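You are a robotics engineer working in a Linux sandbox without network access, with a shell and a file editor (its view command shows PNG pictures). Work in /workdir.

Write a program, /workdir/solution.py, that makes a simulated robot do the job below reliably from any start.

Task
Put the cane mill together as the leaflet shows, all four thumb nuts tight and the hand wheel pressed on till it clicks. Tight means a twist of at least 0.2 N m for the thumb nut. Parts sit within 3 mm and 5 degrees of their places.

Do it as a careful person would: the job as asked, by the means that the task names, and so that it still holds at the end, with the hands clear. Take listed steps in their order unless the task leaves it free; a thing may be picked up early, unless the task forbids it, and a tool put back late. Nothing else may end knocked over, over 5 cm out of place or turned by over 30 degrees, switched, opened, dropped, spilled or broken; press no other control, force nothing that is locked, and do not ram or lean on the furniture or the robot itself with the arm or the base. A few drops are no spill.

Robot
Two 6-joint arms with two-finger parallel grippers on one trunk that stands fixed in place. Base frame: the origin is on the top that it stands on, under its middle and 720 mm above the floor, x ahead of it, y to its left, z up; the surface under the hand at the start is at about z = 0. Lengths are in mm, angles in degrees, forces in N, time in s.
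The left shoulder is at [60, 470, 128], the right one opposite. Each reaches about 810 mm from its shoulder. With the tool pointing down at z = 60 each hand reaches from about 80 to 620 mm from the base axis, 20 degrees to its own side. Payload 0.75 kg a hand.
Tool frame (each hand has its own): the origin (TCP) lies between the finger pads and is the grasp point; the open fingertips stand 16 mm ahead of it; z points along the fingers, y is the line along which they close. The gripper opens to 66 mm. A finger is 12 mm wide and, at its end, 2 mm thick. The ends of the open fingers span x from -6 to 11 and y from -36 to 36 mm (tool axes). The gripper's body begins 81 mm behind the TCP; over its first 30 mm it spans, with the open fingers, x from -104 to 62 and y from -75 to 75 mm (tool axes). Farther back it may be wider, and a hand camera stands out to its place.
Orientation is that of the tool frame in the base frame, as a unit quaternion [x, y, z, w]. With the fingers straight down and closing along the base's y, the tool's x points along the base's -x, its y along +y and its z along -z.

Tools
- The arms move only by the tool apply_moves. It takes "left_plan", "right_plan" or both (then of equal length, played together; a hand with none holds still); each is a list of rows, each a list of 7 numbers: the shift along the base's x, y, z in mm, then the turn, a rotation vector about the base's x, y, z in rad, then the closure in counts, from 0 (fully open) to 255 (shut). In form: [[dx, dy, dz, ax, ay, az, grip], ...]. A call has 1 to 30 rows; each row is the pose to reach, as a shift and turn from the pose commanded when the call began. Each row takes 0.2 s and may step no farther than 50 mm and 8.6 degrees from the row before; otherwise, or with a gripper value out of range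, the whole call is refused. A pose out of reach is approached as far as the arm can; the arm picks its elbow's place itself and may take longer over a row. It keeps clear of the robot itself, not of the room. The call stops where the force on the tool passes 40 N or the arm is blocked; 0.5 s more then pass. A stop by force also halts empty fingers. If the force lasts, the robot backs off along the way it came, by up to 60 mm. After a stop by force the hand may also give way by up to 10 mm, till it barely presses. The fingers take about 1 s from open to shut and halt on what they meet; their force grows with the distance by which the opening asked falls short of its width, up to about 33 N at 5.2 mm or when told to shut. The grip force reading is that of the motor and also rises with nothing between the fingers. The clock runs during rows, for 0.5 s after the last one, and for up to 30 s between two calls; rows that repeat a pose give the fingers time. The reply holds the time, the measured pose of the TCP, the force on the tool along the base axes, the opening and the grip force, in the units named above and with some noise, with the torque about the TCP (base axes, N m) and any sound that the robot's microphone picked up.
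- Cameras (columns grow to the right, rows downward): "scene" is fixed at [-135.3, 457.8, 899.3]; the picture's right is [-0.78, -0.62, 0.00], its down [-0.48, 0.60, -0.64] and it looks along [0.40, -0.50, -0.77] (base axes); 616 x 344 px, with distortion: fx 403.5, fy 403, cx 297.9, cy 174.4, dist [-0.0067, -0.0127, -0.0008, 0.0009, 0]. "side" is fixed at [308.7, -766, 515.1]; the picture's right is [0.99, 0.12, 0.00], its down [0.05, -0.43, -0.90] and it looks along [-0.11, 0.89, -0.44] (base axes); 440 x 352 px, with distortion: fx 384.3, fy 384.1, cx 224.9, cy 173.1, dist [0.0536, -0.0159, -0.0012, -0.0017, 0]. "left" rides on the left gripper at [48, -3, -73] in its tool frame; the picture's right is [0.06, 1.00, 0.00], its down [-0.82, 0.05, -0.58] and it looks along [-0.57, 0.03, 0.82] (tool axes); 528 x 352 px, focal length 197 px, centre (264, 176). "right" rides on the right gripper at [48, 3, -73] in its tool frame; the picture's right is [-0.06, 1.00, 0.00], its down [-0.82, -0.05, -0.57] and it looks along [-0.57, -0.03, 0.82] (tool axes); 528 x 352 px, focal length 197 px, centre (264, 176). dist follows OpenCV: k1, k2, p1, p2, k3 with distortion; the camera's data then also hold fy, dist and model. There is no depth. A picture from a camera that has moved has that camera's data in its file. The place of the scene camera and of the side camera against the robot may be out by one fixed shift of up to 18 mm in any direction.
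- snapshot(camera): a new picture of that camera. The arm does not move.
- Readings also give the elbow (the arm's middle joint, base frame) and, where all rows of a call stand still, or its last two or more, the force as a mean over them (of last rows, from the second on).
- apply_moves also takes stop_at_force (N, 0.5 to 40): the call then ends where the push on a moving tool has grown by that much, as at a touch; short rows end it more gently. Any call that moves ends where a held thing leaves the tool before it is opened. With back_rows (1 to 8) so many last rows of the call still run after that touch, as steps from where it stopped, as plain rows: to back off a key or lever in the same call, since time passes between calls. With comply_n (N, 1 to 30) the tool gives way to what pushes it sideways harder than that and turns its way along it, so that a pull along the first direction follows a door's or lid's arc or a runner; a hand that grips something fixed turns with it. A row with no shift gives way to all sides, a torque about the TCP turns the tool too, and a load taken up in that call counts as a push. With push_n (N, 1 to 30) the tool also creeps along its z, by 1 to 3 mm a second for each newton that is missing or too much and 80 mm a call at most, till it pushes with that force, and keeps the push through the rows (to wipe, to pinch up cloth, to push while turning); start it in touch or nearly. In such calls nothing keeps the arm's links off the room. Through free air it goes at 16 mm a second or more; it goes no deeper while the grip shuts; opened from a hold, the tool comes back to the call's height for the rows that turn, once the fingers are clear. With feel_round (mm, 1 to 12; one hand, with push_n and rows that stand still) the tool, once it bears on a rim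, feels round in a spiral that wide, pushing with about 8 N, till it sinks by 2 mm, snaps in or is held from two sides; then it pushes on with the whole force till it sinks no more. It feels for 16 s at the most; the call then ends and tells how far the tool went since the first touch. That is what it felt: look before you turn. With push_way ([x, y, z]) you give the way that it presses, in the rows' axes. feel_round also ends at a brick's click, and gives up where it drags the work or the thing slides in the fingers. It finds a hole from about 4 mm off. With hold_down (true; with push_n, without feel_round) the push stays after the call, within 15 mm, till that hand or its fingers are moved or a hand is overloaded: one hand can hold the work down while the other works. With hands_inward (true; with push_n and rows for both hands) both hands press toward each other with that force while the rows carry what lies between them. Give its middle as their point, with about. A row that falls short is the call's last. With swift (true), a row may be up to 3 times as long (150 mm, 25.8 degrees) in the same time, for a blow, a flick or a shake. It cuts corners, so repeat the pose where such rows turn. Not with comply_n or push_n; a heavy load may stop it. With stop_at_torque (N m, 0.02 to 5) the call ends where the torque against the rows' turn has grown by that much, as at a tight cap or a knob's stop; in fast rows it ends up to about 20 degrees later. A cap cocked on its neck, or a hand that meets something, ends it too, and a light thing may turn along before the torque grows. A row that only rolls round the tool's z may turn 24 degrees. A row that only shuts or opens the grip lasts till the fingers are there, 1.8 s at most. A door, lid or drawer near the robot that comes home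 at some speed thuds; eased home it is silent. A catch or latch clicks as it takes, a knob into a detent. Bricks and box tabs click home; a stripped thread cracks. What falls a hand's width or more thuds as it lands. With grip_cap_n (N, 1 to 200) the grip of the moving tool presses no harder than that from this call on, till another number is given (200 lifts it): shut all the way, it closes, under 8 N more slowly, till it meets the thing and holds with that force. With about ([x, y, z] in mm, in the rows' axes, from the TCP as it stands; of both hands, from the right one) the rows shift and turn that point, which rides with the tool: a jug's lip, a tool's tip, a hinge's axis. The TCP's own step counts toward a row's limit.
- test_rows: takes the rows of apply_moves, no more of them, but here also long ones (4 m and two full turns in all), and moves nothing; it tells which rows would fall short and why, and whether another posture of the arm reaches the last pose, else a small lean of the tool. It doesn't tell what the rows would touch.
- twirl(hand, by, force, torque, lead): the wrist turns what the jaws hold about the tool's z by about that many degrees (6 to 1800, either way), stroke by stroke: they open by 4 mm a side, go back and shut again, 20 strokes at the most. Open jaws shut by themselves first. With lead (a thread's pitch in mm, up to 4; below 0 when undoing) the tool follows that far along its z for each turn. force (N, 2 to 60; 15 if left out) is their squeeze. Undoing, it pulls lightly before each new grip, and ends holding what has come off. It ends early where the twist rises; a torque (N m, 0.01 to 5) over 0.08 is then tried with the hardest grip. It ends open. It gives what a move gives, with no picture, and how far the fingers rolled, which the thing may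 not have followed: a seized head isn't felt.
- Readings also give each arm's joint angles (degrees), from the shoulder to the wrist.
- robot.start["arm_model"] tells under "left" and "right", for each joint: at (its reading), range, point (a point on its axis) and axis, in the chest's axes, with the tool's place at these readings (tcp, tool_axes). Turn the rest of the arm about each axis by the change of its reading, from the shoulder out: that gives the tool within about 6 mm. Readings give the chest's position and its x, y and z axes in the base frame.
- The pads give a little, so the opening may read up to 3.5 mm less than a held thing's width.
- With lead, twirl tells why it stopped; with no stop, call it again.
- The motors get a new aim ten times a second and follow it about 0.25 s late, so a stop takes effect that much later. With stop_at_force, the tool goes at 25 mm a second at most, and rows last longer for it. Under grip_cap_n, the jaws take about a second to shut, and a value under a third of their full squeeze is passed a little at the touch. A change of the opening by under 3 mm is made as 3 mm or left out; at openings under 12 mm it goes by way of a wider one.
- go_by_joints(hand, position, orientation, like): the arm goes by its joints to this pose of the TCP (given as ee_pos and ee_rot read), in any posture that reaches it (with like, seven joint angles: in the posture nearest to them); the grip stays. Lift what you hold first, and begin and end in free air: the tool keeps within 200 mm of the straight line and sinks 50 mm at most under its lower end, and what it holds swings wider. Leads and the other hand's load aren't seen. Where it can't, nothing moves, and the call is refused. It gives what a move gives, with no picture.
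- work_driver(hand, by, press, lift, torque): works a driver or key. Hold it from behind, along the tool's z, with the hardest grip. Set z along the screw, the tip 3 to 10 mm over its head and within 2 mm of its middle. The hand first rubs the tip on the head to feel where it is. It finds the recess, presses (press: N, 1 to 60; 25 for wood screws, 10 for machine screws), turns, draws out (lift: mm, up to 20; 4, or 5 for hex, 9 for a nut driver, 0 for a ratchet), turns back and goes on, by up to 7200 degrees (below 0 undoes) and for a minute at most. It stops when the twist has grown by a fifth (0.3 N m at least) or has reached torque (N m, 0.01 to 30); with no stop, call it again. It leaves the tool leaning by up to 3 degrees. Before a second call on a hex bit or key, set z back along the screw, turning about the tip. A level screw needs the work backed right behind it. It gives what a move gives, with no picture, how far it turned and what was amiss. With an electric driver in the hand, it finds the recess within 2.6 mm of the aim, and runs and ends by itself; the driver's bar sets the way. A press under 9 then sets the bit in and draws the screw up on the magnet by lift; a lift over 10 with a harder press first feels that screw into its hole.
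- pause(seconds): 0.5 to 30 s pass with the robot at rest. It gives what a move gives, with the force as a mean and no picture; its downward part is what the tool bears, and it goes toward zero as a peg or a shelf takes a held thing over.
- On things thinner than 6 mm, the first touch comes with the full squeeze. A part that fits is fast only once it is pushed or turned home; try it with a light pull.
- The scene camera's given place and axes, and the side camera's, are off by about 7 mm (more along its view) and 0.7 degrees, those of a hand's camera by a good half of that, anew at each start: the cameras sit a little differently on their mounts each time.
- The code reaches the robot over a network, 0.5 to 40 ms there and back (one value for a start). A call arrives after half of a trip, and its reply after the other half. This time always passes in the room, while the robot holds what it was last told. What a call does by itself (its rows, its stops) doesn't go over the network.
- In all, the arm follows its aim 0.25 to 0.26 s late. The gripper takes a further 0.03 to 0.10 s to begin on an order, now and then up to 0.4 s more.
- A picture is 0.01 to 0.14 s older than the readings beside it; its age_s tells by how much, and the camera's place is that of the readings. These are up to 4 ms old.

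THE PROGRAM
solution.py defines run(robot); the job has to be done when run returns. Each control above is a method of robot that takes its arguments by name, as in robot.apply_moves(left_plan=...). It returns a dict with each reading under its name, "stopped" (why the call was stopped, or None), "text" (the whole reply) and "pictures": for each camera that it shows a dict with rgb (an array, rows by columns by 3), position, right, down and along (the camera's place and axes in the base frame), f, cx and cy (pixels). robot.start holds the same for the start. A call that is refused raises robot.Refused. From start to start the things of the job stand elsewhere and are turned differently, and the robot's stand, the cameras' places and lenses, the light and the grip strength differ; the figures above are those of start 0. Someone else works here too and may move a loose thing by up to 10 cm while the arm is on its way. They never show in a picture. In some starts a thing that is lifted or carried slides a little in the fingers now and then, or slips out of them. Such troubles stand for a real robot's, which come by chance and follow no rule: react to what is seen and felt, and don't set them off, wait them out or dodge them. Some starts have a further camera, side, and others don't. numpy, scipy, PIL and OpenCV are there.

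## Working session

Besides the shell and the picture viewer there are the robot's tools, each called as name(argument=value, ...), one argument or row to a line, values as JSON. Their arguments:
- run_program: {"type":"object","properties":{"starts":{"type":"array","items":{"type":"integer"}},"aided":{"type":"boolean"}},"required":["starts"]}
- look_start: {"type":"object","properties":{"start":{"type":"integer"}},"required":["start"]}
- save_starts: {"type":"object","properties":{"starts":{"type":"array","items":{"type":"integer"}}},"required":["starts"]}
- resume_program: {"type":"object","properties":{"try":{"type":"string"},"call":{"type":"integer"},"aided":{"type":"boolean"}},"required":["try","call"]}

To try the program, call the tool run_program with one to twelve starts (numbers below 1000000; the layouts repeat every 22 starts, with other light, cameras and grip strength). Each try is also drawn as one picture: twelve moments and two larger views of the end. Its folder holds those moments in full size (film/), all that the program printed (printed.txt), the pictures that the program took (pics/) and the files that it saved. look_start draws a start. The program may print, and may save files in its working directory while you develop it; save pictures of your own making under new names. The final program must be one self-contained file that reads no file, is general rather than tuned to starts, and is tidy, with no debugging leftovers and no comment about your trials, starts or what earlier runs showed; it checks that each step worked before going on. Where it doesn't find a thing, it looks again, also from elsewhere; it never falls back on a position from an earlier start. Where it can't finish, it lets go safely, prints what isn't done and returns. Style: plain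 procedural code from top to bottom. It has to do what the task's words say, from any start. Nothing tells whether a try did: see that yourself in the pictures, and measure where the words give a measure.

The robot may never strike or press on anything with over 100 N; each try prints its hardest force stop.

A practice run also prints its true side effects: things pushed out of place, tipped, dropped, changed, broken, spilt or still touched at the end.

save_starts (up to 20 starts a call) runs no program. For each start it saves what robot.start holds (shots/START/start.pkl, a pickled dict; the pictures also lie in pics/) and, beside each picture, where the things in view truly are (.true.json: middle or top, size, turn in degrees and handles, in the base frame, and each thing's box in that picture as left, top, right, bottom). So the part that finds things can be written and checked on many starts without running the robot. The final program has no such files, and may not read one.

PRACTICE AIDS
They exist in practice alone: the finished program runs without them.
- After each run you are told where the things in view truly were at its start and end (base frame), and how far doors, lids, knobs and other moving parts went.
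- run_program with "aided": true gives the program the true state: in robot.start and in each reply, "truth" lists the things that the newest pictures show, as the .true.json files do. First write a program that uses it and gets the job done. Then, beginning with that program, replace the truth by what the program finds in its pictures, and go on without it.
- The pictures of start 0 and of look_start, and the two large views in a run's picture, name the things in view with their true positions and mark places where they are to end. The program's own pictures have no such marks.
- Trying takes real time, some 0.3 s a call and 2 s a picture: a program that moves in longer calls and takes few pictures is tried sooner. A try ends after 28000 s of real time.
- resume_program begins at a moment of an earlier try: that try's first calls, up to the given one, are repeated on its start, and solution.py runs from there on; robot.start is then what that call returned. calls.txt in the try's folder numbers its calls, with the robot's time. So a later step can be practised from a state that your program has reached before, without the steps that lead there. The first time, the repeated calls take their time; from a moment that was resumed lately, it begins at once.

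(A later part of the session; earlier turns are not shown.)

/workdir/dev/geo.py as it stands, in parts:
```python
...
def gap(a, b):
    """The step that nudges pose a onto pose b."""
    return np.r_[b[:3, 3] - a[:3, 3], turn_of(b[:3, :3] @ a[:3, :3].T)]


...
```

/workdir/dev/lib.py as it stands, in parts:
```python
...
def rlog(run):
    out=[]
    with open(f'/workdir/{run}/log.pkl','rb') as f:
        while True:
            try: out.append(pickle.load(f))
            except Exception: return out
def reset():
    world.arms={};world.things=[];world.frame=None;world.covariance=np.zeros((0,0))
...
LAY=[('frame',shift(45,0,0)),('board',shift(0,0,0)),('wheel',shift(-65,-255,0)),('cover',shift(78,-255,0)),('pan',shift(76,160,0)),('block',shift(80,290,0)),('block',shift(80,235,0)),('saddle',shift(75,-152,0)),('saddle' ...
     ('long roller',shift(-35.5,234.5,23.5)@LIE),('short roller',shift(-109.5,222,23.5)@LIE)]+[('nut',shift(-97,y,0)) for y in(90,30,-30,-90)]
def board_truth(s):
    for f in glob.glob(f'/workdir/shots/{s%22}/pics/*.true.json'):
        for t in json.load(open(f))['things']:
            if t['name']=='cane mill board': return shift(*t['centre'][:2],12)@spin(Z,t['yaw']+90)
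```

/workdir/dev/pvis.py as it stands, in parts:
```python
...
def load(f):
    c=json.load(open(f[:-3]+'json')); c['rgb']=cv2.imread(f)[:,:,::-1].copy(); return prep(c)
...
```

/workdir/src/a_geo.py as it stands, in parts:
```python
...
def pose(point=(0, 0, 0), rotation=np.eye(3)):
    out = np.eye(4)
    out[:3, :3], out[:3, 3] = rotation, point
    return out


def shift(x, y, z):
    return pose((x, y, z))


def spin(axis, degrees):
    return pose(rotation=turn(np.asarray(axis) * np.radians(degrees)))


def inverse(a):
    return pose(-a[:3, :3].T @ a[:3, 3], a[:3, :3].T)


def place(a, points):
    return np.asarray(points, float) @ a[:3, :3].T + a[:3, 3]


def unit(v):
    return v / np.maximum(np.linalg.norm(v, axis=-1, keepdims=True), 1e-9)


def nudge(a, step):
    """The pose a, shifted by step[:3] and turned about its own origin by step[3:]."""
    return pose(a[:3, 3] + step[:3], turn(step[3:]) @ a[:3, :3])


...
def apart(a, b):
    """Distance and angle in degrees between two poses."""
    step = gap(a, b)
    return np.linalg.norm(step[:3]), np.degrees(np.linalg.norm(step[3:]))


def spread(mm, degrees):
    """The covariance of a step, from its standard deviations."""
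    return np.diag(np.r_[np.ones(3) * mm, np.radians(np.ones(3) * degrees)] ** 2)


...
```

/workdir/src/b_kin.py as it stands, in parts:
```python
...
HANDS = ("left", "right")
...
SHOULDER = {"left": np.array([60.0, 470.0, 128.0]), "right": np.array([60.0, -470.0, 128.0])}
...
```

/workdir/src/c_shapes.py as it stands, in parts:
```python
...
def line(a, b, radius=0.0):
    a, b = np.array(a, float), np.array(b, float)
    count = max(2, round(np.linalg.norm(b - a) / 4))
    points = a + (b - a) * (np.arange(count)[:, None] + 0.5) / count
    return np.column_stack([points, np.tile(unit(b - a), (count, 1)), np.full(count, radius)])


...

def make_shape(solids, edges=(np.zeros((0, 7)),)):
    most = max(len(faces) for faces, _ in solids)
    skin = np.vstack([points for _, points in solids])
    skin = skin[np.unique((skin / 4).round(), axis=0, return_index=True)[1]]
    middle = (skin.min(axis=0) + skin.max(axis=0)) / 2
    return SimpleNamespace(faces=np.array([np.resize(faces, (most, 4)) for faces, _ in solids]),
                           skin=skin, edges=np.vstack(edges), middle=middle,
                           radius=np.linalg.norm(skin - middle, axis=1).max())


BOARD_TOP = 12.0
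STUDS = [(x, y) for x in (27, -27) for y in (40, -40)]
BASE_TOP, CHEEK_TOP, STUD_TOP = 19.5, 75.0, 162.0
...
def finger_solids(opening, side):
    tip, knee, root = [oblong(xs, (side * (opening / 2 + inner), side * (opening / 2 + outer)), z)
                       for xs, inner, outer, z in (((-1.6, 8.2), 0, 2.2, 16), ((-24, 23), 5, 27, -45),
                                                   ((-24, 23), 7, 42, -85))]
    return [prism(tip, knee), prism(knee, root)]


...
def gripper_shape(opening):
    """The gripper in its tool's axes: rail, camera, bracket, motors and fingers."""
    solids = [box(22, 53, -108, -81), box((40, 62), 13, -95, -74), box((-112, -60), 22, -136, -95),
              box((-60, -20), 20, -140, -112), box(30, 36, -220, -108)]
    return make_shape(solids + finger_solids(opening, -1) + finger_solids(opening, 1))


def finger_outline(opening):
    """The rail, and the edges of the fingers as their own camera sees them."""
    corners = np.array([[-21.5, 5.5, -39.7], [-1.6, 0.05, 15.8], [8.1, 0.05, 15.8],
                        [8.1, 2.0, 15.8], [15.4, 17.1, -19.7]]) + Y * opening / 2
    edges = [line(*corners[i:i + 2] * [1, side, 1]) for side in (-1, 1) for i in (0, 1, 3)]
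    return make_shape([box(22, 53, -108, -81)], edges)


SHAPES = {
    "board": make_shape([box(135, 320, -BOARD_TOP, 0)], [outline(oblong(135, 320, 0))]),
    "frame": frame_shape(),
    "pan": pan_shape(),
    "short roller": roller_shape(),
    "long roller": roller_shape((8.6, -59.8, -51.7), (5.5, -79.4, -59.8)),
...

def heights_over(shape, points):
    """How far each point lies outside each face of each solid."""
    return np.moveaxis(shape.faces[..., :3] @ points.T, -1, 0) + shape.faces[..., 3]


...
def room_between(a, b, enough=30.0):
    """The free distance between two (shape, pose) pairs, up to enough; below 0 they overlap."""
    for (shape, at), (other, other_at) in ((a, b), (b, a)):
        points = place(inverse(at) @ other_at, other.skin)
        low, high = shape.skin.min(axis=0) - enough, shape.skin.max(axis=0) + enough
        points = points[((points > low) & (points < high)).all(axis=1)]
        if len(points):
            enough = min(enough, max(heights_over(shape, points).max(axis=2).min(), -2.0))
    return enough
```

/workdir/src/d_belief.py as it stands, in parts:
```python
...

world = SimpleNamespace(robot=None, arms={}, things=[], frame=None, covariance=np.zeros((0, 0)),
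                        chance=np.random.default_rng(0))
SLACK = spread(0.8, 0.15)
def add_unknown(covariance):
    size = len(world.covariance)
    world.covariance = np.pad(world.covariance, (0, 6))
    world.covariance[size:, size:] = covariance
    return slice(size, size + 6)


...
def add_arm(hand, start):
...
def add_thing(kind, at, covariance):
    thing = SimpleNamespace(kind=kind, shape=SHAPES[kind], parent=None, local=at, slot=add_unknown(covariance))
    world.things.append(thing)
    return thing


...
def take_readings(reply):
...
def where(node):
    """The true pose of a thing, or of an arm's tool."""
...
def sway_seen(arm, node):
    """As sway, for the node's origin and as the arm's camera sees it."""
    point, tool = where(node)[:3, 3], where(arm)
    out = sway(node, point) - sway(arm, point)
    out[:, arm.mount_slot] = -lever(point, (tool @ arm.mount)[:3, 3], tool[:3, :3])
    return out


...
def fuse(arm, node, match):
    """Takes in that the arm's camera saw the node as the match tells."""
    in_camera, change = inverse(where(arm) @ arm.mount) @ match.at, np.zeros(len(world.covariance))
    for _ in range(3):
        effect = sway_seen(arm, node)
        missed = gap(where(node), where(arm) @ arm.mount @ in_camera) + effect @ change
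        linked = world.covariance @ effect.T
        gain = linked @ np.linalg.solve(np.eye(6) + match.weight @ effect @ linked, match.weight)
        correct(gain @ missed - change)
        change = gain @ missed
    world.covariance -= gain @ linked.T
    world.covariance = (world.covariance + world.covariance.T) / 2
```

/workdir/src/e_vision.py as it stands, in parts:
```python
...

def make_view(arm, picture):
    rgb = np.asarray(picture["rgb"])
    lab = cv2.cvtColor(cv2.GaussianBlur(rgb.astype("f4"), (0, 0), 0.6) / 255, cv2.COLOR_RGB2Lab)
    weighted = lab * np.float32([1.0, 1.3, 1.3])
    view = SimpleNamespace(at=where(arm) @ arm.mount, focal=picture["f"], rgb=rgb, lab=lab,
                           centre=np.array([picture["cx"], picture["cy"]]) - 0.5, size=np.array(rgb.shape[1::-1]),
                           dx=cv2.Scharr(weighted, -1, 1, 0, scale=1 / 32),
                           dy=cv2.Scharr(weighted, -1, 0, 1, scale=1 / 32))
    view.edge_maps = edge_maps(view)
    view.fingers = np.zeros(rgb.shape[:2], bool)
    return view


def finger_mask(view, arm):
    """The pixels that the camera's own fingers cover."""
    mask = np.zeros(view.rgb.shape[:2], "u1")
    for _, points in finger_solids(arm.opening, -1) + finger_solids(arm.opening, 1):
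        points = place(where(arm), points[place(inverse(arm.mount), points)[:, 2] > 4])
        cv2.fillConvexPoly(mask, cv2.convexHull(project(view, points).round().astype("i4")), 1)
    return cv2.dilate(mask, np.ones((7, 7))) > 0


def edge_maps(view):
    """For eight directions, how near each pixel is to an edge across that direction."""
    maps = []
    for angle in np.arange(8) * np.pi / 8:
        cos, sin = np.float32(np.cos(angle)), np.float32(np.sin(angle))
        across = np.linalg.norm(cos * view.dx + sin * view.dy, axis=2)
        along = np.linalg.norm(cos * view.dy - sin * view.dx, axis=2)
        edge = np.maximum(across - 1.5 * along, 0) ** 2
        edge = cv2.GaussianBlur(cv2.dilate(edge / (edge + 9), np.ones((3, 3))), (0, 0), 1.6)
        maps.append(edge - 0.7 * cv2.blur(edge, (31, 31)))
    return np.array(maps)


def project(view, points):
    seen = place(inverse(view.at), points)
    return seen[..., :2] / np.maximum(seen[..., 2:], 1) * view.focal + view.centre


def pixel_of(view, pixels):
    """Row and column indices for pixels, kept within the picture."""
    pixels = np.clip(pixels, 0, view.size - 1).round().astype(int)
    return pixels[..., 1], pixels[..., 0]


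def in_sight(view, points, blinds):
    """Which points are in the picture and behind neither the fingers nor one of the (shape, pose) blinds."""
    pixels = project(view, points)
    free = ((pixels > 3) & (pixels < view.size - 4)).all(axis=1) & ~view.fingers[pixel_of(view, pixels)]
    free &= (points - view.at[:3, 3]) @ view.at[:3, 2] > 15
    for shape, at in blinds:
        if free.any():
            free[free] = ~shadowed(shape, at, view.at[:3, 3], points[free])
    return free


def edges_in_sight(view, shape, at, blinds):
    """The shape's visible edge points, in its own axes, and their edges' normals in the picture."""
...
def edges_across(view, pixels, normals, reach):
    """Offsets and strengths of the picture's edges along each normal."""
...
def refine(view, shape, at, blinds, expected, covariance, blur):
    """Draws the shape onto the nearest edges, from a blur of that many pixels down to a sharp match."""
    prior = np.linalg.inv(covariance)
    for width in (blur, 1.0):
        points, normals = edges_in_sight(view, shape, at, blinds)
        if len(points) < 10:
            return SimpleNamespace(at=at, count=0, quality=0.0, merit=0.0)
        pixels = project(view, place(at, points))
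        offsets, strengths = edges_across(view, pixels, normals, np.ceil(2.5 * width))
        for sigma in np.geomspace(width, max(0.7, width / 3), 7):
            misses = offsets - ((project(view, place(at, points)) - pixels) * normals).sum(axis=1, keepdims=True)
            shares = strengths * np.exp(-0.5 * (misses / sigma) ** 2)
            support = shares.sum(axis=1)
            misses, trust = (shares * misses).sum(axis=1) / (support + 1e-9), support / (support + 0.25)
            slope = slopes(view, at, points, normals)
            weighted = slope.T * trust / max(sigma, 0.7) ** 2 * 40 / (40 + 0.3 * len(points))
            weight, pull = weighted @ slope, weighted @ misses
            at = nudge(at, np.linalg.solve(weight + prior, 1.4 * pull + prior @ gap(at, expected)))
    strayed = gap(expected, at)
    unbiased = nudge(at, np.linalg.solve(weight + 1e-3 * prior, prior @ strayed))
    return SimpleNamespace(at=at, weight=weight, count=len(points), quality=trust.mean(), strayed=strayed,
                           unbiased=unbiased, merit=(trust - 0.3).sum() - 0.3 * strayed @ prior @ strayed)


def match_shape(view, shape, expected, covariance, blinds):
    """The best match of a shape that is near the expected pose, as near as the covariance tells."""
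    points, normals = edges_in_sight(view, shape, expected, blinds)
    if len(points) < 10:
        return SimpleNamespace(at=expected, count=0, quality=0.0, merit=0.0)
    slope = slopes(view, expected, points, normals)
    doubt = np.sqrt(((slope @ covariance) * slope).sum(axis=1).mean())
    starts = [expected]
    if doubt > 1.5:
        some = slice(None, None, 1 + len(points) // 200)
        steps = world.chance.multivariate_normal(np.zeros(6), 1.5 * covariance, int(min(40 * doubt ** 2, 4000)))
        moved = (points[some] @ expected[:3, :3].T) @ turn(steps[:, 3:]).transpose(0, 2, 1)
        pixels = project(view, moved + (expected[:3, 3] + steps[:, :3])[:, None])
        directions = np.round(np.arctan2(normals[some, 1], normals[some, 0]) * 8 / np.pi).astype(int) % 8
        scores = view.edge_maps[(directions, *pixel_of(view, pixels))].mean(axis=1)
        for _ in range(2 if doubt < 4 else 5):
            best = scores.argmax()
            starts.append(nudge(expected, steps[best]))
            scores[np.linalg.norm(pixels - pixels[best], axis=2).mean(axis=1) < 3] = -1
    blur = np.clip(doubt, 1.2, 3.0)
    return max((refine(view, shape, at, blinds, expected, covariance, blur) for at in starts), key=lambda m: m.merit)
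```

View /tmp/m.png

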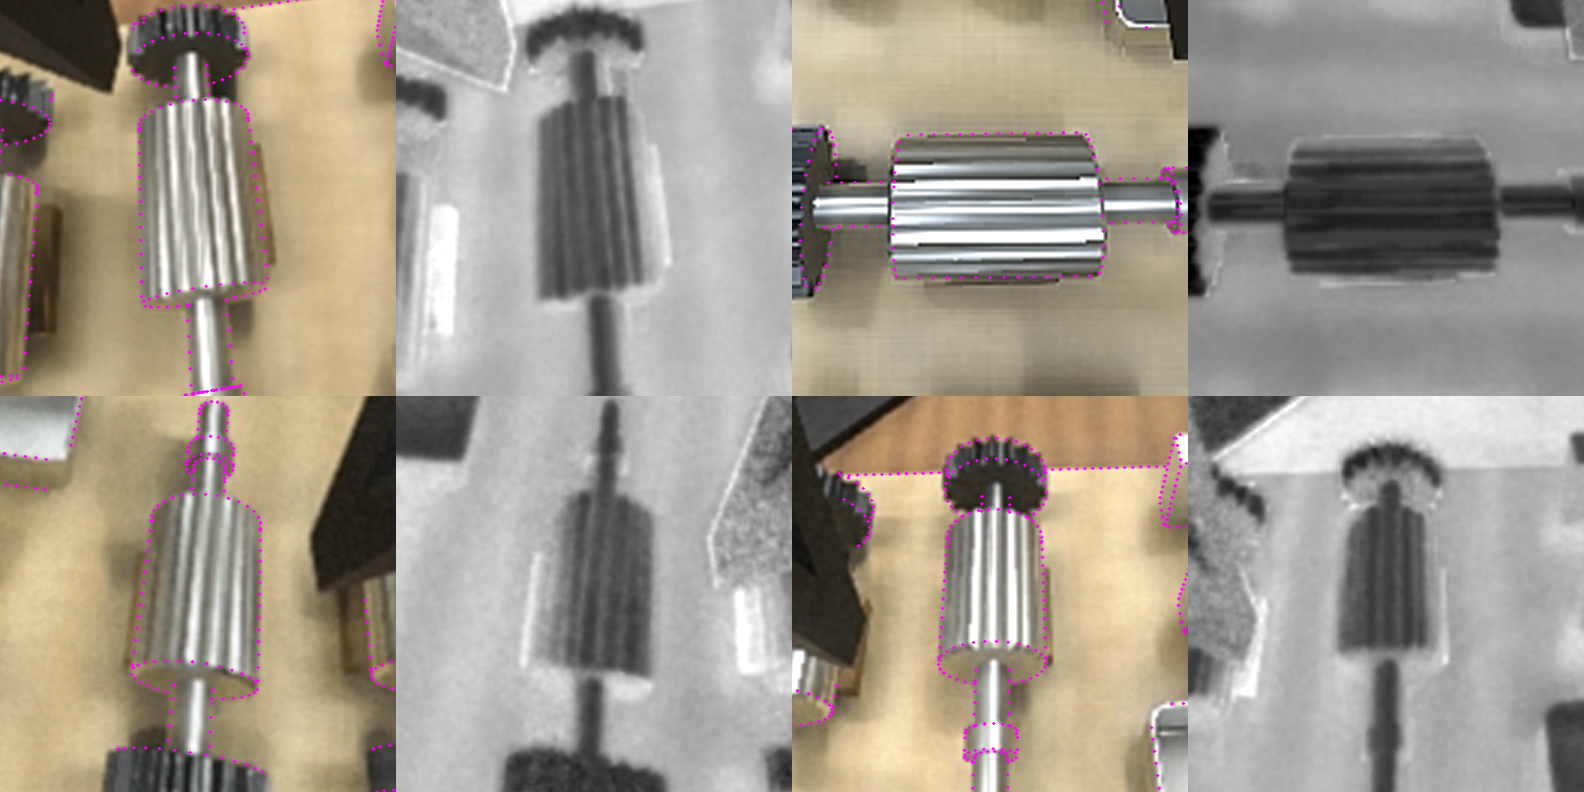

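```bash
cd /workdir/src; python3 - <<'E'
s=open('c_shapes.py').read()
a=s.index('def make_shape'); b=s.index('BOARD_TOP =')
s=s[:a]+'''def make_shape(solids, edges=(np.zeros((0, 7)),)):
    most, pieces = max(len(faces) for faces, _ in solids), [points for _, points in solids]
    skin = np.vstack(pieces)
    skin = skin[np.unique((skin / 4).round(), axis=0, return_index=True)[1]]
    core = np.vstack([0.7 * points + 0.3 * points.mean(axis=0) for points in pieces])
    low, high = skin.min(axis=0), skin.max(axis=0)
    return SimpleNamespace(faces=np.array([np.resize(faces, (most, 4)) for faces, _ in solids]), pieces=pieces,
                           skin=skin, core=core[np.linspace(0, len(core) - 1, 41).astype(int)], edges=np.vstack(edges),
                           low=low, high=high, middle=(low + high) / 2, radius=np.linalg.norm(high - low) / 2)


'''+s[b:]
s=s.replace('''        low, high = shape.skin.min(axis=0) - enough, shape.skin.max(axis=0) + enough
        points = points[((points > low) & (points < high)).all(axis=1)]''','''        points = points[((points > shape.low - enough) & (points < shape.high + enough)).all(axis=1)]''')
s=s.replace('''def heights_over''','''COLOURS = {"frame": "green", "pan": "steel", "short roller": "steel", "long roller": "steel", "block": "nylon",
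           "saddle": "brass", "cover": "green", "nut": "brass", "wheel": "red"}


def heights_over''').replace('}\n\n\nCOLOURS','}\nCOLOURS')
open('c_shapes.py','w').write(s)
s=open('e_vision.py').read()
a=s.index('def make_view'); b=s.index('def edge_maps')
s=s[:a]+'''def make_view(arm, picture):
    rgb = np.asarray(picture["rgb"])
    lab = cv2.cvtColor(cv2.GaussianBlur(rgb.astype("f4"), (0, 0), 0.6) / 255, cv2.COLOR_RGB2Lab)
    weighted = lab * np.float32([1.0, 1.3, 1.3])
    view = SimpleNamespace(at=where(arm) @ arm.mount, focal=picture["f"], size=np.array(rgb.shape[1::-1]),
                           centre=np.array([picture["cx"], picture["cy"]]) - 0.5, rgb=rgb,
                           dx=cv2.Scharr(weighted, -1, 1, 0, scale=1 / 32),
                           dy=cv2.Scharr(weighted, -1, 0, 1, scale=1 / 32),
                           colours=colour_maps(lab), fingers=np.zeros(rgb.shape[:2], bool))
    view.edge_maps = edge_maps(view)
    return view


def colour_maps(lab):
    """For each material, how much each pixel looks like it. The wood in the picture sets the scale."""
    light = lab[..., 0]
    red, yellow = lab[..., 1] / (light + 16), lab[..., 2] / (light + 16)
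    wood = yellow[(yellow > 0.15) & (yellow < 0.45) & (red > -0.05) & (red < 0.2) & (light > 40)]
    yellow = yellow / (np.median(wood) if len(wood) > 500 else 0.28)
    grey, glare = abs(red) < 0.09, 0.5 * (light > 96)
    return {"green": 1.0 * (red < -0.17), "red": 1.0 * (red > 0.27),
            "brass": np.maximum((yellow > 1.5) & (abs(red) < 0.25), glare),
            "steel": 1.0 * (grey & (yellow < 0.5)), "nylon": 1.0 * (grey & (yellow < 0.75) & (light > 40))}


def silhouette(view, pieces, at):
    """The pixels that these convex pieces cover, and a few more around them."""
    mask = np.zeros(view.size[::-1], "u1")
    for points in pieces:
        points = place(at, points[place(inverse(view.at) @ at, points)[:, 2] > 4])
        if len(points):
            cv2.fillConvexPoly(mask, cv2.convexHull(project(view, points).round().astype("i4")), 1)
    return cv2.dilate(mask, np.ones((7, 7))) > 0


'''+s[b:]
s=s.replace('''    return SimpleNamespace(at=at, weight=weight, count=len(points), quality=trust.mean(), strayed=strayed,
                           unbiased=unbiased, merit=(trust - 0.3).sum() - 0.3 * strayed @ prior @ strayed)''','''    return SimpleNamespace(at=at, unbiased=unbiased, weight=weight, count=len(points), quality=trust.mean(),
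                           merit=(trust - 0.3).sum() - 0.3 * strayed @ prior @ strayed)''')
open('e_vision.py','w').write(s)
s=open('d_belief.py').read()
s=s.replace('arm.mount) @ match.at,','arm.mount) @ match.unbiased,')
s=s.replace('things=[], frame=None, covariance=np.zeros((0, 0)),\n                        chance','things=[], frame=None, board=None, views=[],\n                        covariance=np.zeros((0, 0)), chance')
s=s.replace('''    thing = SimpleNamespace(kind=kind, shape=SHAPES[kind], parent=None, local=at, slot=add_unknown(covariance))''','''    thing = SimpleNamespace(kind=kind, shape=SHAPES[kind], parent=None, local=at, slot=add_unknown(covariance),
                            seen=None)''')
open('d_belief.py','w').write(s)
E
cat > f_look.py <<'E'
# ---------------------------------------------------------------- looking and searching

RESTS = {kind: [np.eye(4)] for kind in COLOURS}
RESTS["short roller"] = RESTS["long roller"] = [spin(X, -90)]
YAWS = {"nut": [0], "wheel": range(0, 360, 8), "short roller": range(0, 360, 8), "long roller": range(0, 360, 8)}


def blinds_for(node, arm=None):
    """All that may hide the node from the arm's camera, as (shape, pose) pairs."""
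    others = [other for other in world.arms.values() if arm not in (None, other)]
    return ([(thing.shape, where(thing)) for thing in world.things if thing not in (node, world.board)]
            + [(gripper_shape(round(other.opening)), where(other)) for other in others])


def colour_share(view, kind, at, blinds):
    """How much of what shows of a thing at that pose has the thing's colour."""
    points = place(at, SHAPES[kind].core)
    points = points[in_sight(view, points, blinds)]
    if kind not in COLOURS or len(points) < 5:
        return 1.0
    return view.colours[COLOURS[kind]][pixel_of(view, project(view, points))].mean()


def match_known(view, arm, node, shape, blinds):
    effect = sway_seen(arm, node)
    return match_shape(view, shape, where(node), effect @ world.covariance @ effect.T + spread(0.3, 0.1), blinds)


def look(arm, first=()):
    """Takes a picture and brings the places of all things in it up to date.

    Afterwards each thing's seen is True, False if it isn't where it should be, or None if it can't be told.
    """
    view = make_view(arm, world.robot.snapshot(camera=arm.hand)["pictures"][arm.hand])
    if arm.opening > 60:
        match = match_known(view, arm, arm, finger_outline(arm.opening), [])
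        if match.quality > 0.55:
            fuse(arm, arm, match)
    view.at = where(arm) @ arm.mount
    fingers = finger_solids(arm.opening, -1) + finger_solids(arm.opening, 1)
    view.fingers = silhouette(view, [points for _, points in fingers], where(arm))
    for thing in world.things:
        thing.seen = None
        if thing not in (world.frame, world.board) and apart(view.at, where(thing))[0] > 380:
            continue
        blinds = blinds_for(thing, arm)
        match = thing.match = match_known(view, arm, thing, thing.shape, blinds)
        if match.count < min(40, 0.35 * len(thing.shape.edges)):
            continue
        match.share = colour_share(view, thing.kind, match.at, blinds)
        fluted = "roller" in thing.kind
        thing.seen = bool(match.quality > (0.36 if fluted else 0.48) and match.share > 0.25)
        if thing.seen:
            match.weight *= 0.08 if fluted else 1.0
            fuse(arm, thing, match)
            view.at = where(arm) @ arm.mount
    world.views = world.views[-11:] + [view]
    return view


def floor_under(points):
    """The height of the table, the board or the frame's base under each point."""
    heights = np.zeros(len(points)) if world.board else np.full(len(points), BOARD_TOP)
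    for thing, top in ((world.board, BOARD_TOP), (world.frame, BOARD_TOP + BASE_TOP)):
        if thing:
            heights[(abs(place(inverse(where(thing)), points)[:, :2]) < thing.shape.high[:2]).all(axis=1)] = top
    return heights


def painted(views, maps, points):
    """The mean of the views' maps where they show the points."""
    total, weights = 0.0, 1e-6
    for view, values in zip(views, maps):
        pixels = project(view, points)
        index = pixel_of(view, pixels)
        weight = ((pixels > 0) & (pixels < view.size - 1)).all(axis=-1) & ~view.fingers[index]
        weight = weight / ((points - view.at[:3, 3]) ** 2).sum(axis=-1)
        total, weights = total + weight * values[index], weights + weight
    return total / weights


def likely_poses(kind, views, known):
    """Resting poses at which a thing of this kind would cover much of its colour."""
    shape, colour = SHAPES[kind], COLOURS[kind]
    maps = [view.colours[colour].copy() for view in views]
    for (view, values), thing in itertools.product(zip(views, maps), known):
        if COLOURS.get(thing.kind) == colour or {COLOURS.get(thing.kind), colour} == {"steel", "nylon"}:
            values[silhouette(view, thing.shape.pieces, where(thing))] = 0
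    grid = np.stack(np.meshgrid(np.arange(40, 420, 4.0), np.arange(-420, 420, 4.0), 0), axis=-1).reshape(210, -1, 3)
    grid[..., 2] = floor_under(grid.reshape(-1, 3)).reshape(grid.shape[:2])
    blobs = cv2.GaussianBlur(painted(views, maps, grid + 15 * Z), (0, 0), min(shape.radius / 12, 5))
    spots = grid.reshape(-1, 3)[np.argsort(-blobs.ravel())[:1500]]
    poses, scores = [], []
    for rest, yaw in itertools.product(RESTS[kind], YAWS.get(kind, range(-88, 90, 8))):
        at = spin(Z, yaw) @ shift(0, 0, -place(rest, shape.skin)[:, 2].min()) @ rest
        score = painted(views, maps, spots[:, None] + place(at, shape.core)).mean(axis=1)
        for index in np.argsort(-score)[:60]:
            poses.append(pose(spots[index]) @ at)
            scores.append(score[index])
    chosen = []
    for index in np.argsort(scores)[::-1]:
        at = poses[index]
        if scores[index] < max(0.2, 0.6 * max(scores)) or len(chosen) == 7:
            break
        if all(np.linalg.norm(place(at, shape.core) - place(other, shape.core), axis=1).mean() > 11 for other in chosen):
            chosen.append(at)
    return chosen


def search(kind, views, known, doubt=spread([4, 4, 2], [1, 1, 7])):
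    """The best place for a thing of this kind that none of the known things takes, or None."""
    shape, blinds = SHAPES[kind], [(thing.shape, where(thing)) for thing in known if thing is not world.board]
    best = None
    for at in likely_poses(kind, views, known):
        sights = [in_sight(view, place(at, shape.core), blinds).mean() ** 2 / apart(view.at, at)[0] for view in views]
        covariance, matches = doubt, []
        for index in np.argsort(sights)[::-1][:3]:
            match = match_shape(views[index], shape, at, covariance + spread(1.0, 0.3), blinds)
            if match.count:
                matches.append(match)
                at, covariance = match.at, np.linalg.inv(np.linalg.inv(covariance) + 0.05 * match.weight)
        if matches and all(room_between((shape, at), blind, 0.0) > -1.9 for blind in blinds[bool(world.frame):]):
            counts = [match.count for match in matches]
            quality = np.average([match.quality for match in matches], weights=counts)
            if quality > (0.42 if "roller" in kind else 0.52) and (best is None or quality > best.quality):
                best = SimpleNamespace(at=at, quality=quality, match=matches[0])
    return best


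def settled(kind, at):
    """The pose laid flat, in the nearest way that this kind of thing rests."""
    ups = [rest[2, :3] for rest in RESTS[kind]]
    up = Z - at[2, 2] * at[:3, 2] if "roller" in kind else at[:3, :3] @ max(ups, key=lambda up: up @ at[2, :3])
    at = nudge(at, np.r_[0, 0, 0, np.cross(unit(up), Z)])
    if "roller" not in kind:
        at[2, 3] += floor_under(at[None, :3, 3])[0] - place(at, SHAPES[kind].skin)[:, 2].min()
    return at


def resting_doubt(kind, mm, degrees):
    return spread([mm, mm, 1.5], [1.0, 1.0, degrees]) if "roller" in kind else spread([mm, mm, 0.2], [0.1, 0.1, degrees])
E
cat > ../dev/t6.py <<'E'
from lib import *
class Replay:
    def snapshot(s,camera): return s.r
KIT=['wheel','cover','saddle','saddle','nut','nut','nut','nut','pan','long roller','short roller','block','block']
def go(s):
    log=rlog(f'runs/011_start{s}'); reset(); world.board=None; world.views=[]; world.robot=Replay()
    for h in HANDS: add_arm(h,log[0][2])
    B=board_truth(s); t0=time.time()
    for name,kw,r in log[1:]:
        if name=='apply_moves': take_readings(r)
        if name!='snapshot': continue
        arm=world.arms[kw['camera']]; world.robot.r=r; view=look(arm)
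        if world.frame is None:
            f=search('frame',[view],[],spread([8,8,10],[3,3,7])); print('frame',f.quality,time.time()-t0)
            world.frame=add_thing('frame',settled('frame',f.at),resting_doubt('frame',30,10)); fuse(arm,world.frame,f.match); view.at=where(arm)@arm.mount
            world.board=add_thing('board',where(world.frame)@shift(-45,0,0),spread([8,8,.05],[.02,.02,1.5]))
        else: print(end=' '.join(f'{t.seen}' [0]+f'{t.match.quality:.2f}' for t in world.things)+' | ')
    print(); B=where(world.frame)@shift(-45,0,0)
    print(s,'frame',gap(board_truth(s),B)[:3],time.time()-t0)
    for k in KIT:
        t0=time.time(); f=search(k,world.views,world.things)
        if f is None: print(k,'NOT FOUND'); continue
        t=add_thing(k,settled(k,f.at),resting_doubt(k,2,2))
        e=min((apart(B@T,where(t)) for kk,T in LAY if kk==k))
        print(f'{k}:{f.quality:.2f}({e[0]:.1f},{e[1]:.1f}) {time.time()-t0:.0f}s',end='; ')
    print()
for s in map(int,sys.argv[1:]): go(s)
E
cd ../dev; sed -i 's/thing not in (node, world.board)\]/thing is not node and thing is not world.board]/; s/if thing not in (world.frame, world.board) and/if thing.kind not in ("frame", "board") and/; s/if arm not in (None, other)\]/if other is not arm]/; s/def blinds_for(node, arm=None)/def blinds_for(node, arm)/' ../src/f_look.py; (python3 t6.py 0 1 2 > /tmp/o1 2>&1 & python3 t6.py 3 4 5 > /tmp/o2 2>&1; wait; cat /tmp/o1 /tmp/o2)
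```

```text
Traceback (most recent call last):
  File "/workdir/dev/t6.py", line 27, in <module>
    for s in map(int,sys.argv[1:]): go(s)
                                    ~~^^^
  File "/workdir/dev/t6.py", line 14, in go
    f=search('frame',[view],[],spread([8,8,10],[3,3,7])); print('frame',f.quality,time.time()-t0)
                                                                        ^^^^^^^^^
AttributeError: 'NoneType' object has no attribute 'quality'
frame 0.6744516138674639 2.826462507247925
T0.71 T0.59 | T0.69 T0.70 | N0.75 T0.71 | N0.00 T0.60 | T0.72 T0.76 | T0.67 T0.71 | T0.72 T0.81 | T0.70 T0.67 | T0.78 T0.81 | N0.00 T0.78 | T0.73 T0.70 | 
3 frame [-4.12 -0.23  0.44] 5.1984381675720215
wheel:0.78(0.9,0.2) 6s; cover:0.78(1.3,0.0) 3s; saddle:0.82(0.9,0.3) 3s; saddle:0.82(1.3,0.0) 3s; nut:0.83(5.7,0.9) 1s; nut:0.79(1.3,3.5) 1s; nut:0.82(1.4,3.6) 1s; nut:0.77(1.0,4.1) 1s; pan:0.80(2.9,0.7) 3s; long roller NOT FOUND
short roller NOT FOUND
block NOT FOUND
block NOT FOUND

Traceback (most recent call last):
  File "/workdir/dev/t6.py", line 27, in <module>
    for s in map(int,sys.argv[1:]): go(s)
                                    ~~^^^
  File "/workdir/dev/t6.py", line 14, in go
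    f=search('frame',[view],[],spread([8,8,10],[3,3,7])); print('frame',f.quality,time.time()-t0)
                                                                        ^^^^^^^^^
AttributeError: 'NoneType' object has no attribute 'quality'
```

```bash
cd /workdir/dev; cat > t7.py <<'E'
from lib import *
class Replay:
    def snapshot(s,camera): return s.r
for s in range(6):
    log=rlog(f'runs/011_start{s}'); reset(); world.board=None; world.views=[]; world.robot=Replay()
    for h in HANDS: add_arm(h,log[0][2])
    for name,kw,r in log[1:]:
        if name=='apply_moves': take_readings(r)
        if name=='snapshot': break
    arm=world.arms['left']; world.robot.r=r; view=look(arm); print(s,(board_truth(s)@shift(45,0,0))[:3,3])
    for at in likely_poses('frame',[view],[]):
        m=match_shape(view,SHAPES['frame'],at,spread([8,8,10],[3,3,7]),[]); print('  ',at[:3,3],np.degrees(gap(np.eye(4),at)[5]).round(),m.count,round(m.quality,2))
al=pickle.load(open('/tmp/al.pkl','rb')); views,things=al[3]
for v in views: v.colours=colour_maps(v.lab)
world.board=world.frame=None
for k in('long roller','block'):
    print(k,[T[:3,3] for kk,T in things if kk==k])
    for at in likely_poses(k,views,[]): print('  ',at[:3,3],at[:3,0])
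E
python3 t7.py
```

```text
0 [266.89  -3.14  12.  ]
   [232.  80.  12.] 16.0 506 0.22
   [240.  52.  12.] 16.0 573 0.3
   [244.  52.  12.] 32.0 537 0.26
   [244.  84.  12.] 24.0 565 0.29
   [236.  72.  12.] 24.0 572 0.29
   [244.  80.  12.] 48.0 571 0.22
   [248.  72.  12.] 24.0 543 0.31
1 [253.97  -4.43  12.  ]
   [224.  88.  12.] 24.0 577 0.41
   [232.  48.  12.] 16.0 574 0.63
   [232.  36.  12.] 24.0 576 0.56
   [228.  72.  12.] 16.0 576 0.41
   [228.  68.  12.] 32.0 521 0.28
   [228. 104.  12.] 16.0 577 0.34
   [228. 100.  12.] 40.0 539 0.26
2 [264.94  25.64  12.  ]
   [236.  76.  12.] 56.0 559 0.21
   [236.  32.  12.] 24.0 537 0.63
   [220.  92.  12.] 16.0 490 0.22
   [228.  96.  12.] 32.0 527 0.21
   [232.  96.  12.] 48.0 505 0.23
   [220.  80.  12.] 16.0 526 0.25
   [220.  68.  12.] 16.0 505 0.24
3 [259.89   9.14  12.  ]
   [216.  68.  12.] 16.0 572 0.39
   [228.  52.  12.] 8.0 576 0.4
   [224.  44.  12.] 24.0 513 0.32
   [224.  28.  12.] 32.0 498 0.28
   [232.  24.  12.] 16.0 573 0.67
   [236.  12.  12.] 24.0 570 0.67
   [220.  60.  12.] 88.0 500 0.26
4 [258.99 -30.21  12.  ]
   [232.  44.  12.] 16.0 573 0.3
   [248.  40.  12.] 40.0 571 0.28
   [236.  20.  12.] 24.0 573 0.27
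   [244.  12.  12.] 16.0 561 0.35
   [244.  44.  12.] 16.0 567 0.34
   [244.  32.  12.] 16.0 570 0.38
   [244.  20.  12.] 48.0 567 0.26
5 [254.99  31.79  12.  ]
   [216. 112.  12.] 8.0 560 0.32
   [212. 100.  12.] 16.0 539 0.34
   [224.  72.  12.] 24.0 548 0.29
   [232.  64.  12.] 24.0 494 0.26
   [224.  56.  12.] 16.0 540 0.44
   [232.  44.  12.] 24.0 544 0.61
   [224. 104.  12.] 16.0 560 0.38
long roller [array([163.05, 237.48,  35.53])]
   [ 128. -412.   33.] [0.96 0.28 0.  ]
   [120. 404.  33.] [-0.88  0.47  0.  ]
   [124. 412.  33.] [-1.    0.07  0.  ]
   [116. 416.  33.] [-0.94  0.34  0.  ]
   [124. 416.  33.] [ 0.96 -0.28  0.  ]
   [ 128. -400.   33.] [0.91 0.41 0.  ]
   [128. 412.  33.] [-0.94  0.34  0.  ]
block [array([274.44, 301.33,  12.21]), array([278.32, 246.61,  12.09])]
   [280. 180.  12.] [0.99 0.14 0.  ]
   [268. 176.  12.] [0.99 0.14 0.  ]
   [276. 168.  12.] [1. 0. 0.]
   [280. 172.  12.] [0.85 0.53 0.  ]
   [284. 172.  12.] [ 0.91 -0.41  0.  ]
   [268. 172.  12.] [ 0.91 -0.41  0.  ]
   [268. 168.  12.] [0.85 0.53 0.  ]
```

```bash
cd /workdir/src; python3 - <<'E'
s=open('e_vision.py').read()
s=s.replace('''        directions = np.round(np.arctan2(normals[some, 1], normals[some, 0]) * 8 / np.pi).astype(int) % 8
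        scores = view.edge_maps[(directions, *pixel_of(view, pixels))].mean(axis=1)
''','''        scores = edge_score(view, pixels, normals[some])
''')
s=s.replace('''def in_sight(''','''def edge_score(view, pixels, normals):
    """For each set of pixels, how well it lies on edges with these normals."""
    directions = np.round(np.arctan2(normals[:, 1], normals[:, 0]) * 8 / np.pi).astype(int) % 8
    return view.edge_maps[(directions, *pixel_of(view, pixels))].mean(axis=-1)


def in_sight(''')
s=s.replace('"steel": 1.0 * (grey & (yellow < 0.5)), "nylon": 1.0 * (grey & (yellow < 0.75) & (light > 40))}','"steel": 1.0 * (grey & (yellow < 0.5) & (light > 22)), "nylon": 1.0 * (grey & (yellow < 0.75) & (light > 45))}')
open('e_vision.py','w').write(s)
s=open('f_look.py').read()
a=s.index('def likely_poses'); b=s.index('def settled')
s=s[:a]+'''def best_views(views, shape, at, blinds):
    """The views that show a shape at that pose, the nearest and most complete first."""
    shown = [in_sight(view, place(at, shape.core), blinds).mean() for view in views]
    order = np.argsort([-share ** 2 / apart(view.at, at)[0] for share, view in zip(shown, views)])
    return [views[index] for index in order if shown[index] > 0.3]


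def colour_patches(kind, views, maps):
    """Patches of floor, as arrays of spots, over which the views show the colour of this kind."""
    grid = np.stack(np.meshgrid(np.arange(30, 420, 3.0), np.arange(-420, 420, 3.0), [0.0]), axis=-1)[:, :, 0]
    spots, radius = grid.reshape(-1, 3), SHAPES[kind].radius
    spots[:, 2] = floor_under(spots)
    blobs = painted(views, maps, grid + 15 * Z)
    for foot, size in ((SHOULDER["left"], 135), (SHOULDER["right"], 135), (np.zeros(3), 60)):
        blobs[np.linalg.norm((grid - foot)[..., :2], axis=-1) < size] = 0
    blobs = cv2.GaussianBlur(blobs, (0, 0), min(radius / 9, 8)).ravel()
    least, patches = max(0.08, 0.3 * blobs.max()), []
    while blobs.max() > least and len(patches) < 6:
        distances = np.linalg.norm((spots - spots[blobs.argmax()])[:, :2], axis=1)
        patches.append(spots[distances < 0.45 * radius + 10])
        blobs[distances < 0.6 * radius + 10] = 0
    return patches


def likely_poses(kind, views, known, blinds):
    """Resting poses at which a thing of this kind would cover its colour and lie on edges, the best first."""
    shape, colour = SHAPES[kind], COLOURS[kind]
    maps = [view.colours[colour].copy() for view in views]
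    for (view, values), thing in itertools.product(zip(views, maps), known):
        if COLOURS.get(thing.kind) == colour or {COLOURS.get(thing.kind), colour} == {"steel", "nylon"}:
            values[silhouette(view, thing.shape.pieces, where(thing))] = 0
    found = []
    for spots, rest in itertools.product(colour_patches(kind, views, maps), RESTS[kind]):
        middle, lying = np.median(spots, axis=0), shift(0, 0, -place(rest, shape.skin)[:, 2].min()) @ rest
        near = best_views(views, shape, pose(middle) @ lying, blinds)[:2]
        for yaw in YAWS.get(kind, range(-90, 90, 6)) if near else ():
            at, scores = spin(Z, yaw) @ lying, 0.0
            for view in near:
                points, normals = edges_in_sight(view, shape, pose(middle) @ at, [])
                some = slice(None, None, 1 + len(points) // 90)
                if len(points) >= 10:
                    pixels = project(view, spots[:, None] + place(at, points[some]))
                    scores = scores + edge_score(view, pixels, normals[some]) / len(near)
            top = np.argsort(-scores * np.ones(len(spots)))[:8]
            shares = painted(views, maps, spots[top, None] + place(at, shape.core)).mean(axis=1)
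            found += [(np.broadcast_to(scores, len(spots))[index] * min(share, 0.5), pose(spots[index]) @ at)
                      for index, share in zip(top, shares) if share > 0.2]
    chosen = []
    for _, at in sorted(found, key=lambda pair: -pair[0])[:300]:
        if all(np.linalg.norm(place(at, shape.core) - place(other, shape.core), axis=1).mean() > 9 for other in chosen):
            chosen.append(at)
    return chosen[:6]


def search(kind, views, known, doubt=spread([3, 3, 2], [1, 1, 5])):
    """The best place for a thing of this kind that none of the known things takes, or None."""
    shape, blinds = SHAPES[kind], [(thing.shape, where(thing)) for thing in known if thing.kind != "board"]
    best = None
    for at in likely_poses(kind, views, known, blinds):
        covariance, matches = doubt, []
        for view in best_views(views, shape, at, blinds)[:3]:
            match = match_shape(view, shape, at, covariance + spread(1.0, 0.3), blinds)
            if match.count:
                matches.append(match)
                at, covariance = match.at, np.linalg.inv(np.linalg.inv(covariance) + 0.05 * match.weight)
        if matches and all(room_between((shape, shift(0, 0, 3) @ at), blind, 0.0) > -1.9 for blind in blinds):
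            quality = np.average([match.quality for match in matches], weights=[match.count for match in matches])
            if quality > (0.42 if "roller" in kind else 0.52) and (best is None or quality > best.quality):
                best = SimpleNamespace(at=at, quality=quality, match=matches[0])
    return best


'''+s[b:]
s=s.replace('"wheel": range(0, 360, 8), "short roller": range(0, 360, 8), "long roller": range(0, 360, 8)','"wheel": range(0, 360, 12), "short roller": range(0, 360, 6), "long roller": range(0, 360, 6)')
s=s.replace('''    return ([(thing.shape''','''    return ([(thing.shape''')
open('f_look.py','w').write(s)
E
cd ../dev; sed -i 's/e=min((apart(B@T,where(t)) for kk,T in LAY if kk==k))/e=min(((apart(B@T,where(t))[0],np.degrees(np.arccos(min(1,(B@T)[:3,2]@where(t)[:3,2] if "roller" in k else abs((B@T)[:3,0]@where(t)[:3,0]))))) for kk,T in LAY if kk==k))/' t6.py; (python3 t6.py 0 1 2 > /tmp/o1 2>&1 & python3 t6.py 3 4 5 > /tmp/o2 2>&1; wait; cat /tmp/o1 /tmp/o2)
```

```text
frame 0.6301868858893543 5.6680803298950195
T0.64 T0.60 | T0.68 T0.73 | T0.66 T0.68 | N0.00 T0.60 | T0.72 T0.68 | T0.65 T0.64 | T0.71 T0.73 | T0.67 T0.64 | T0.81 T0.79 | N0.00 T0.76 | T0.71 T0.57 | 
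0 frame [1.86 3.92 0.18] 8.280002117156982
wheel:0.76(0.3,0.1) 4s; cover:0.78(2.3,0.1) 3s; saddle:0.83(1.7,0.1) 2s; saddle:0.82(0.5,0.1) 2s; nut:0.82(1.9,4.4) 1s; nut:0.80(4.1,3.9) 0s; nut:0.62(4.8,6.1) 0s; nut:0.61(5.8,2.8) 0s; pan:0.80(3.3,1.4) 2s; long roller:0.52(3.1,0.6) 6s; short roller:0.60(0.9,0.1) 5s; block:0.74(2.5,1.3) 2s; block:0.64(2.9,0.4) 3s; 
frame 0.704852377516494 4.608473777770996
T0.69 T0.62 | T0.73 T0.75 | T0.75 T0.69 | N0.00 T0.50 | T0.74 T0.70 | T0.70 T0.71 | T0.74 T0.77 | T0.70 T0.65 | T0.78 T0.79 | N0.00 T0.81 | T0.77 T0.66 | 
1 frame [ 3.38 -2.05  0.41] 7.637279510498047
wheel:0.79(1.3,0.4) 4s; cover:0.80(3.7,0.2) 3s; saddle:0.84(1.5,0.1) 2s; saddle:0.72(2.6,0.6) 1s; nut:0.79(1.0,1.1) 1s; nut:0.62(12.0,1.9) 1s; nut:0.58(2.3,1.4) 1s; nut NOT FOUND
pan:0.84(7.2,2.1) 3s; long roller:0.60(6.6,1.1) 6s; short roller:0.65(1.6,0.3) 4s; block:0.79(7.7,1.5) 2s; block:0.75(8.2,1.5) 3s; 
frame 0.6620556162218462 5.650144338607788
T0.67 T0.70 | T0.70 T0.72 | T0.66 T0.66 | T0.80 T0.63 | T0.74 T0.61 | T0.69 T0.69 | T0.70 T0.80 | T0.68 T0.67 | N0.80 T0.80 | N0.00 T0.84 | T0.74 T0.67 | 
2 frame [-6.13 -0.05  0.39] 7.9382524490356445
wheel:0.79(0.9,0.3) 5s; cover:0.79(1.4,0.1) 3s; saddle:0.83(0.6,0.3) 2s; saddle:0.82(0.9,0.1) 2s; nut:0.82(2.1,0.1) 0s; nut:0.82(2.6,2.9) 0s; nut:0.81(2.0,6.6) 0s; nut:0.74(2.7,1.5) 0s; pan:0.76(5.8,1.7) 2s; long roller:0.54(76.6,0.6) 5s; short roller:0.55(73.4,0.3) 3s; block:0.73(1.2,0.3) 1s; block:0.73(0.6,0.2) 2s; 
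frame 0.6780600306868386 4.8511803150177
T0.70 T0.59 | T0.69 T0.71 | N0.75 T0.71 | N0.00 T0.60 | T0.72 T0.76 | T0.66 T0.71 | T0.72 T0.81 | T0.70 T0.67 | T0.77 T0.81 | N0.00 T0.78 | T0.73 T0.70 | 
3 frame [-4.02 -0.27  0.44] 7.183055639266968
wheel:0.78(0.5,0.3) 3s; cover:0.78(1.4,0.0) 2s; saddle:0.82(0.7,0.2) 2s; saddle:0.82(1.3,0.0) 2s; nut:0.83(5.2,6.0) 1s; nut:0.78(1.2,4.0) 1s; nut:0.78(3.2,4.0) 1s; nut:0.66(2.6,5.0) 1s; pan:0.80(2.9,0.7) 3s; long roller:0.53(3.2,0.1) 5s; short roller:0.62(3.0,0.5) 4s; block:0.77(6.3,0.3) 2s; block:0.77(5.0,0.3) 2s; 
frame 0.6554148543455477 6.079942464828491
T0.64 T0.64 | T0.67 T0.73 | T0.75 T0.71 | N0.00 T0.56 | T0.71 T0.71 | T0.66 T0.73 | T0.70 T0.73 | T0.68 T0.69 | T0.76 T0.76 | T0.81 T0.77 | T0.72 T0.58 | 
4 frame [-2.76  0.42  0.42] 8.580569744110107
wheel:0.67(1.1,53.0) 5s; cover:0.78(0.7,0.2) 2s; saddle:0.78(0.9,0.2) 2s; saddle:0.77(1.5,0.3) 2s; nut:0.78(1.9,2.5) 1s; nut:0.78(2.9,1.0) 1s; nut:0.69(0.7,1.8) 0s; nut:0.63(7.7,4.8) 0s; pan:0.75(2.9,0.4) 2s; long roller:0.55(0.8,0.1) 5s; short roller:0.62(2.4,0.7) 5s; block:0.79(3.3,0.9) 2s; block:0.74(2.4,0.5) 2s; 
frame 0.6520749010861023 4.452237367630005
T0.71 T0.66 | T0.71 T0.73 | T0.71 T0.65 | T0.83 T0.55 | T0.75 T0.66 | T0.68 T0.71 | T0.69 T0.81 | T0.69 T0.65 | T0.77 T0.79 | N0.00 T0.78 | T0.77 T0.67 | 
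5 frame [-2.21  0.94  0.22] 6.961271524429321
wheel:0.78(1.0,0.2) 4s; cover:0.79(1.6,0.1) 2s; saddle:0.83(3.4,0.3) 2s; saddle:0.82(0.8,0.3) 2s; nut:0.82(3.2,0.9) 0s; nut:0.81(1.7,2.0) 1s; nut:0.81(4.1,4.2) 1s; nut:0.77(0.9,0.8) 1s; pan:0.83(1.4,1.2) 3s; long roller:0.55(75.6,1.2) 4s; short roller:0.55(73.9,0.6) 4s; block:0.74(1.0,0.6) 2s; block:0.74(3.8,1.6) 1s; 
```

```bash
cd /workdir/dev; cat > t8.py <<'E'
from lib import *
al=pickle.load(open('/tmp/al.pkl','rb'))
def score(kind,shape,sel=None,tight=True):
    tot=0;n=0
    for s,(views,things) in al.items():
        T=[t for k,t in things if k==kind][0]
        for v in views:
            if kind!='board' and apart(v.at,T)[0]>300: continue
            bl=[(SHAPES[k],t) for k,t in things if k not in(kind,'board')] if kind=='board' else []
            P,N=edges_in_sight(v,shape,T,bl)
            if len(P)<10: continue
            off,st=edges_across(v,project(v,place(T,P)),N,3); su=(st*np.exp(-.5*(off/.7)**2)).sum(1); tot+=(su/(su+.25)).sum(); n+=len(P)
    return tot/n
far=[box(1,1,-900,-899)]
for z in(9,10,11,12,13):
    print(z,[round(score('wheel',make_shape(far,[line(*place(spin(Z,-90+72*k),[[17,s*w,z],[42,s*w,z]])) for k in range(5) for s in(-1,1)])),2) for w in(2.5,3,3.5,4,4.5)])
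B=[box(133,318,-12,0)]
for z in(0,-12):
  for nm,f,vals in(('x+',lambda v:line((v,-300,z),(v,300,z)),range(132,139)),('x-',lambda v:line((-v,-300,z),(-v,300,z)),range(132,139)),('y+',lambda v:line((-120,v,z),(120,v,z)),range(317,324)),('y-',lambda v:line((-120,-v,z),(120,-v,z)),range(317,324))):
    try: print(z,nm,[round(score('board',make_shape(B,[f(v)])),2) for v in vals])
    except ZeroDivisionError: pass
E
python3 t8.py | sed 's/np.float64//g'
```

```text
9 [(0.34), (0.57), (0.73), (0.79), (0.78)]
10 [(0.38), (0.59), (0.73), (0.79), (0.76)]
11 [(0.39), (0.6), (0.72), (0.76), (0.72)]
12 [(0.4), (0.57), (0.69), (0.72), (0.65)]
13 [(0.39), (0.54), (0.64), (0.65), (0.57)]
0 x+ [(0.39), (0.56), (0.73), (0.76), (0.68), (0.48), (0.31)]
0 x- [(0.35), (0.49), (0.74), (0.8), (0.66), (0.42), (0.3)]
0 y+ [(0.21), (0.27), (0.42), (0.68), (0.73), (0.45), (0.28)]
0 y- [(0.25), (0.39), (0.63), (0.77), (0.67), (0.43), (0.31)]
```

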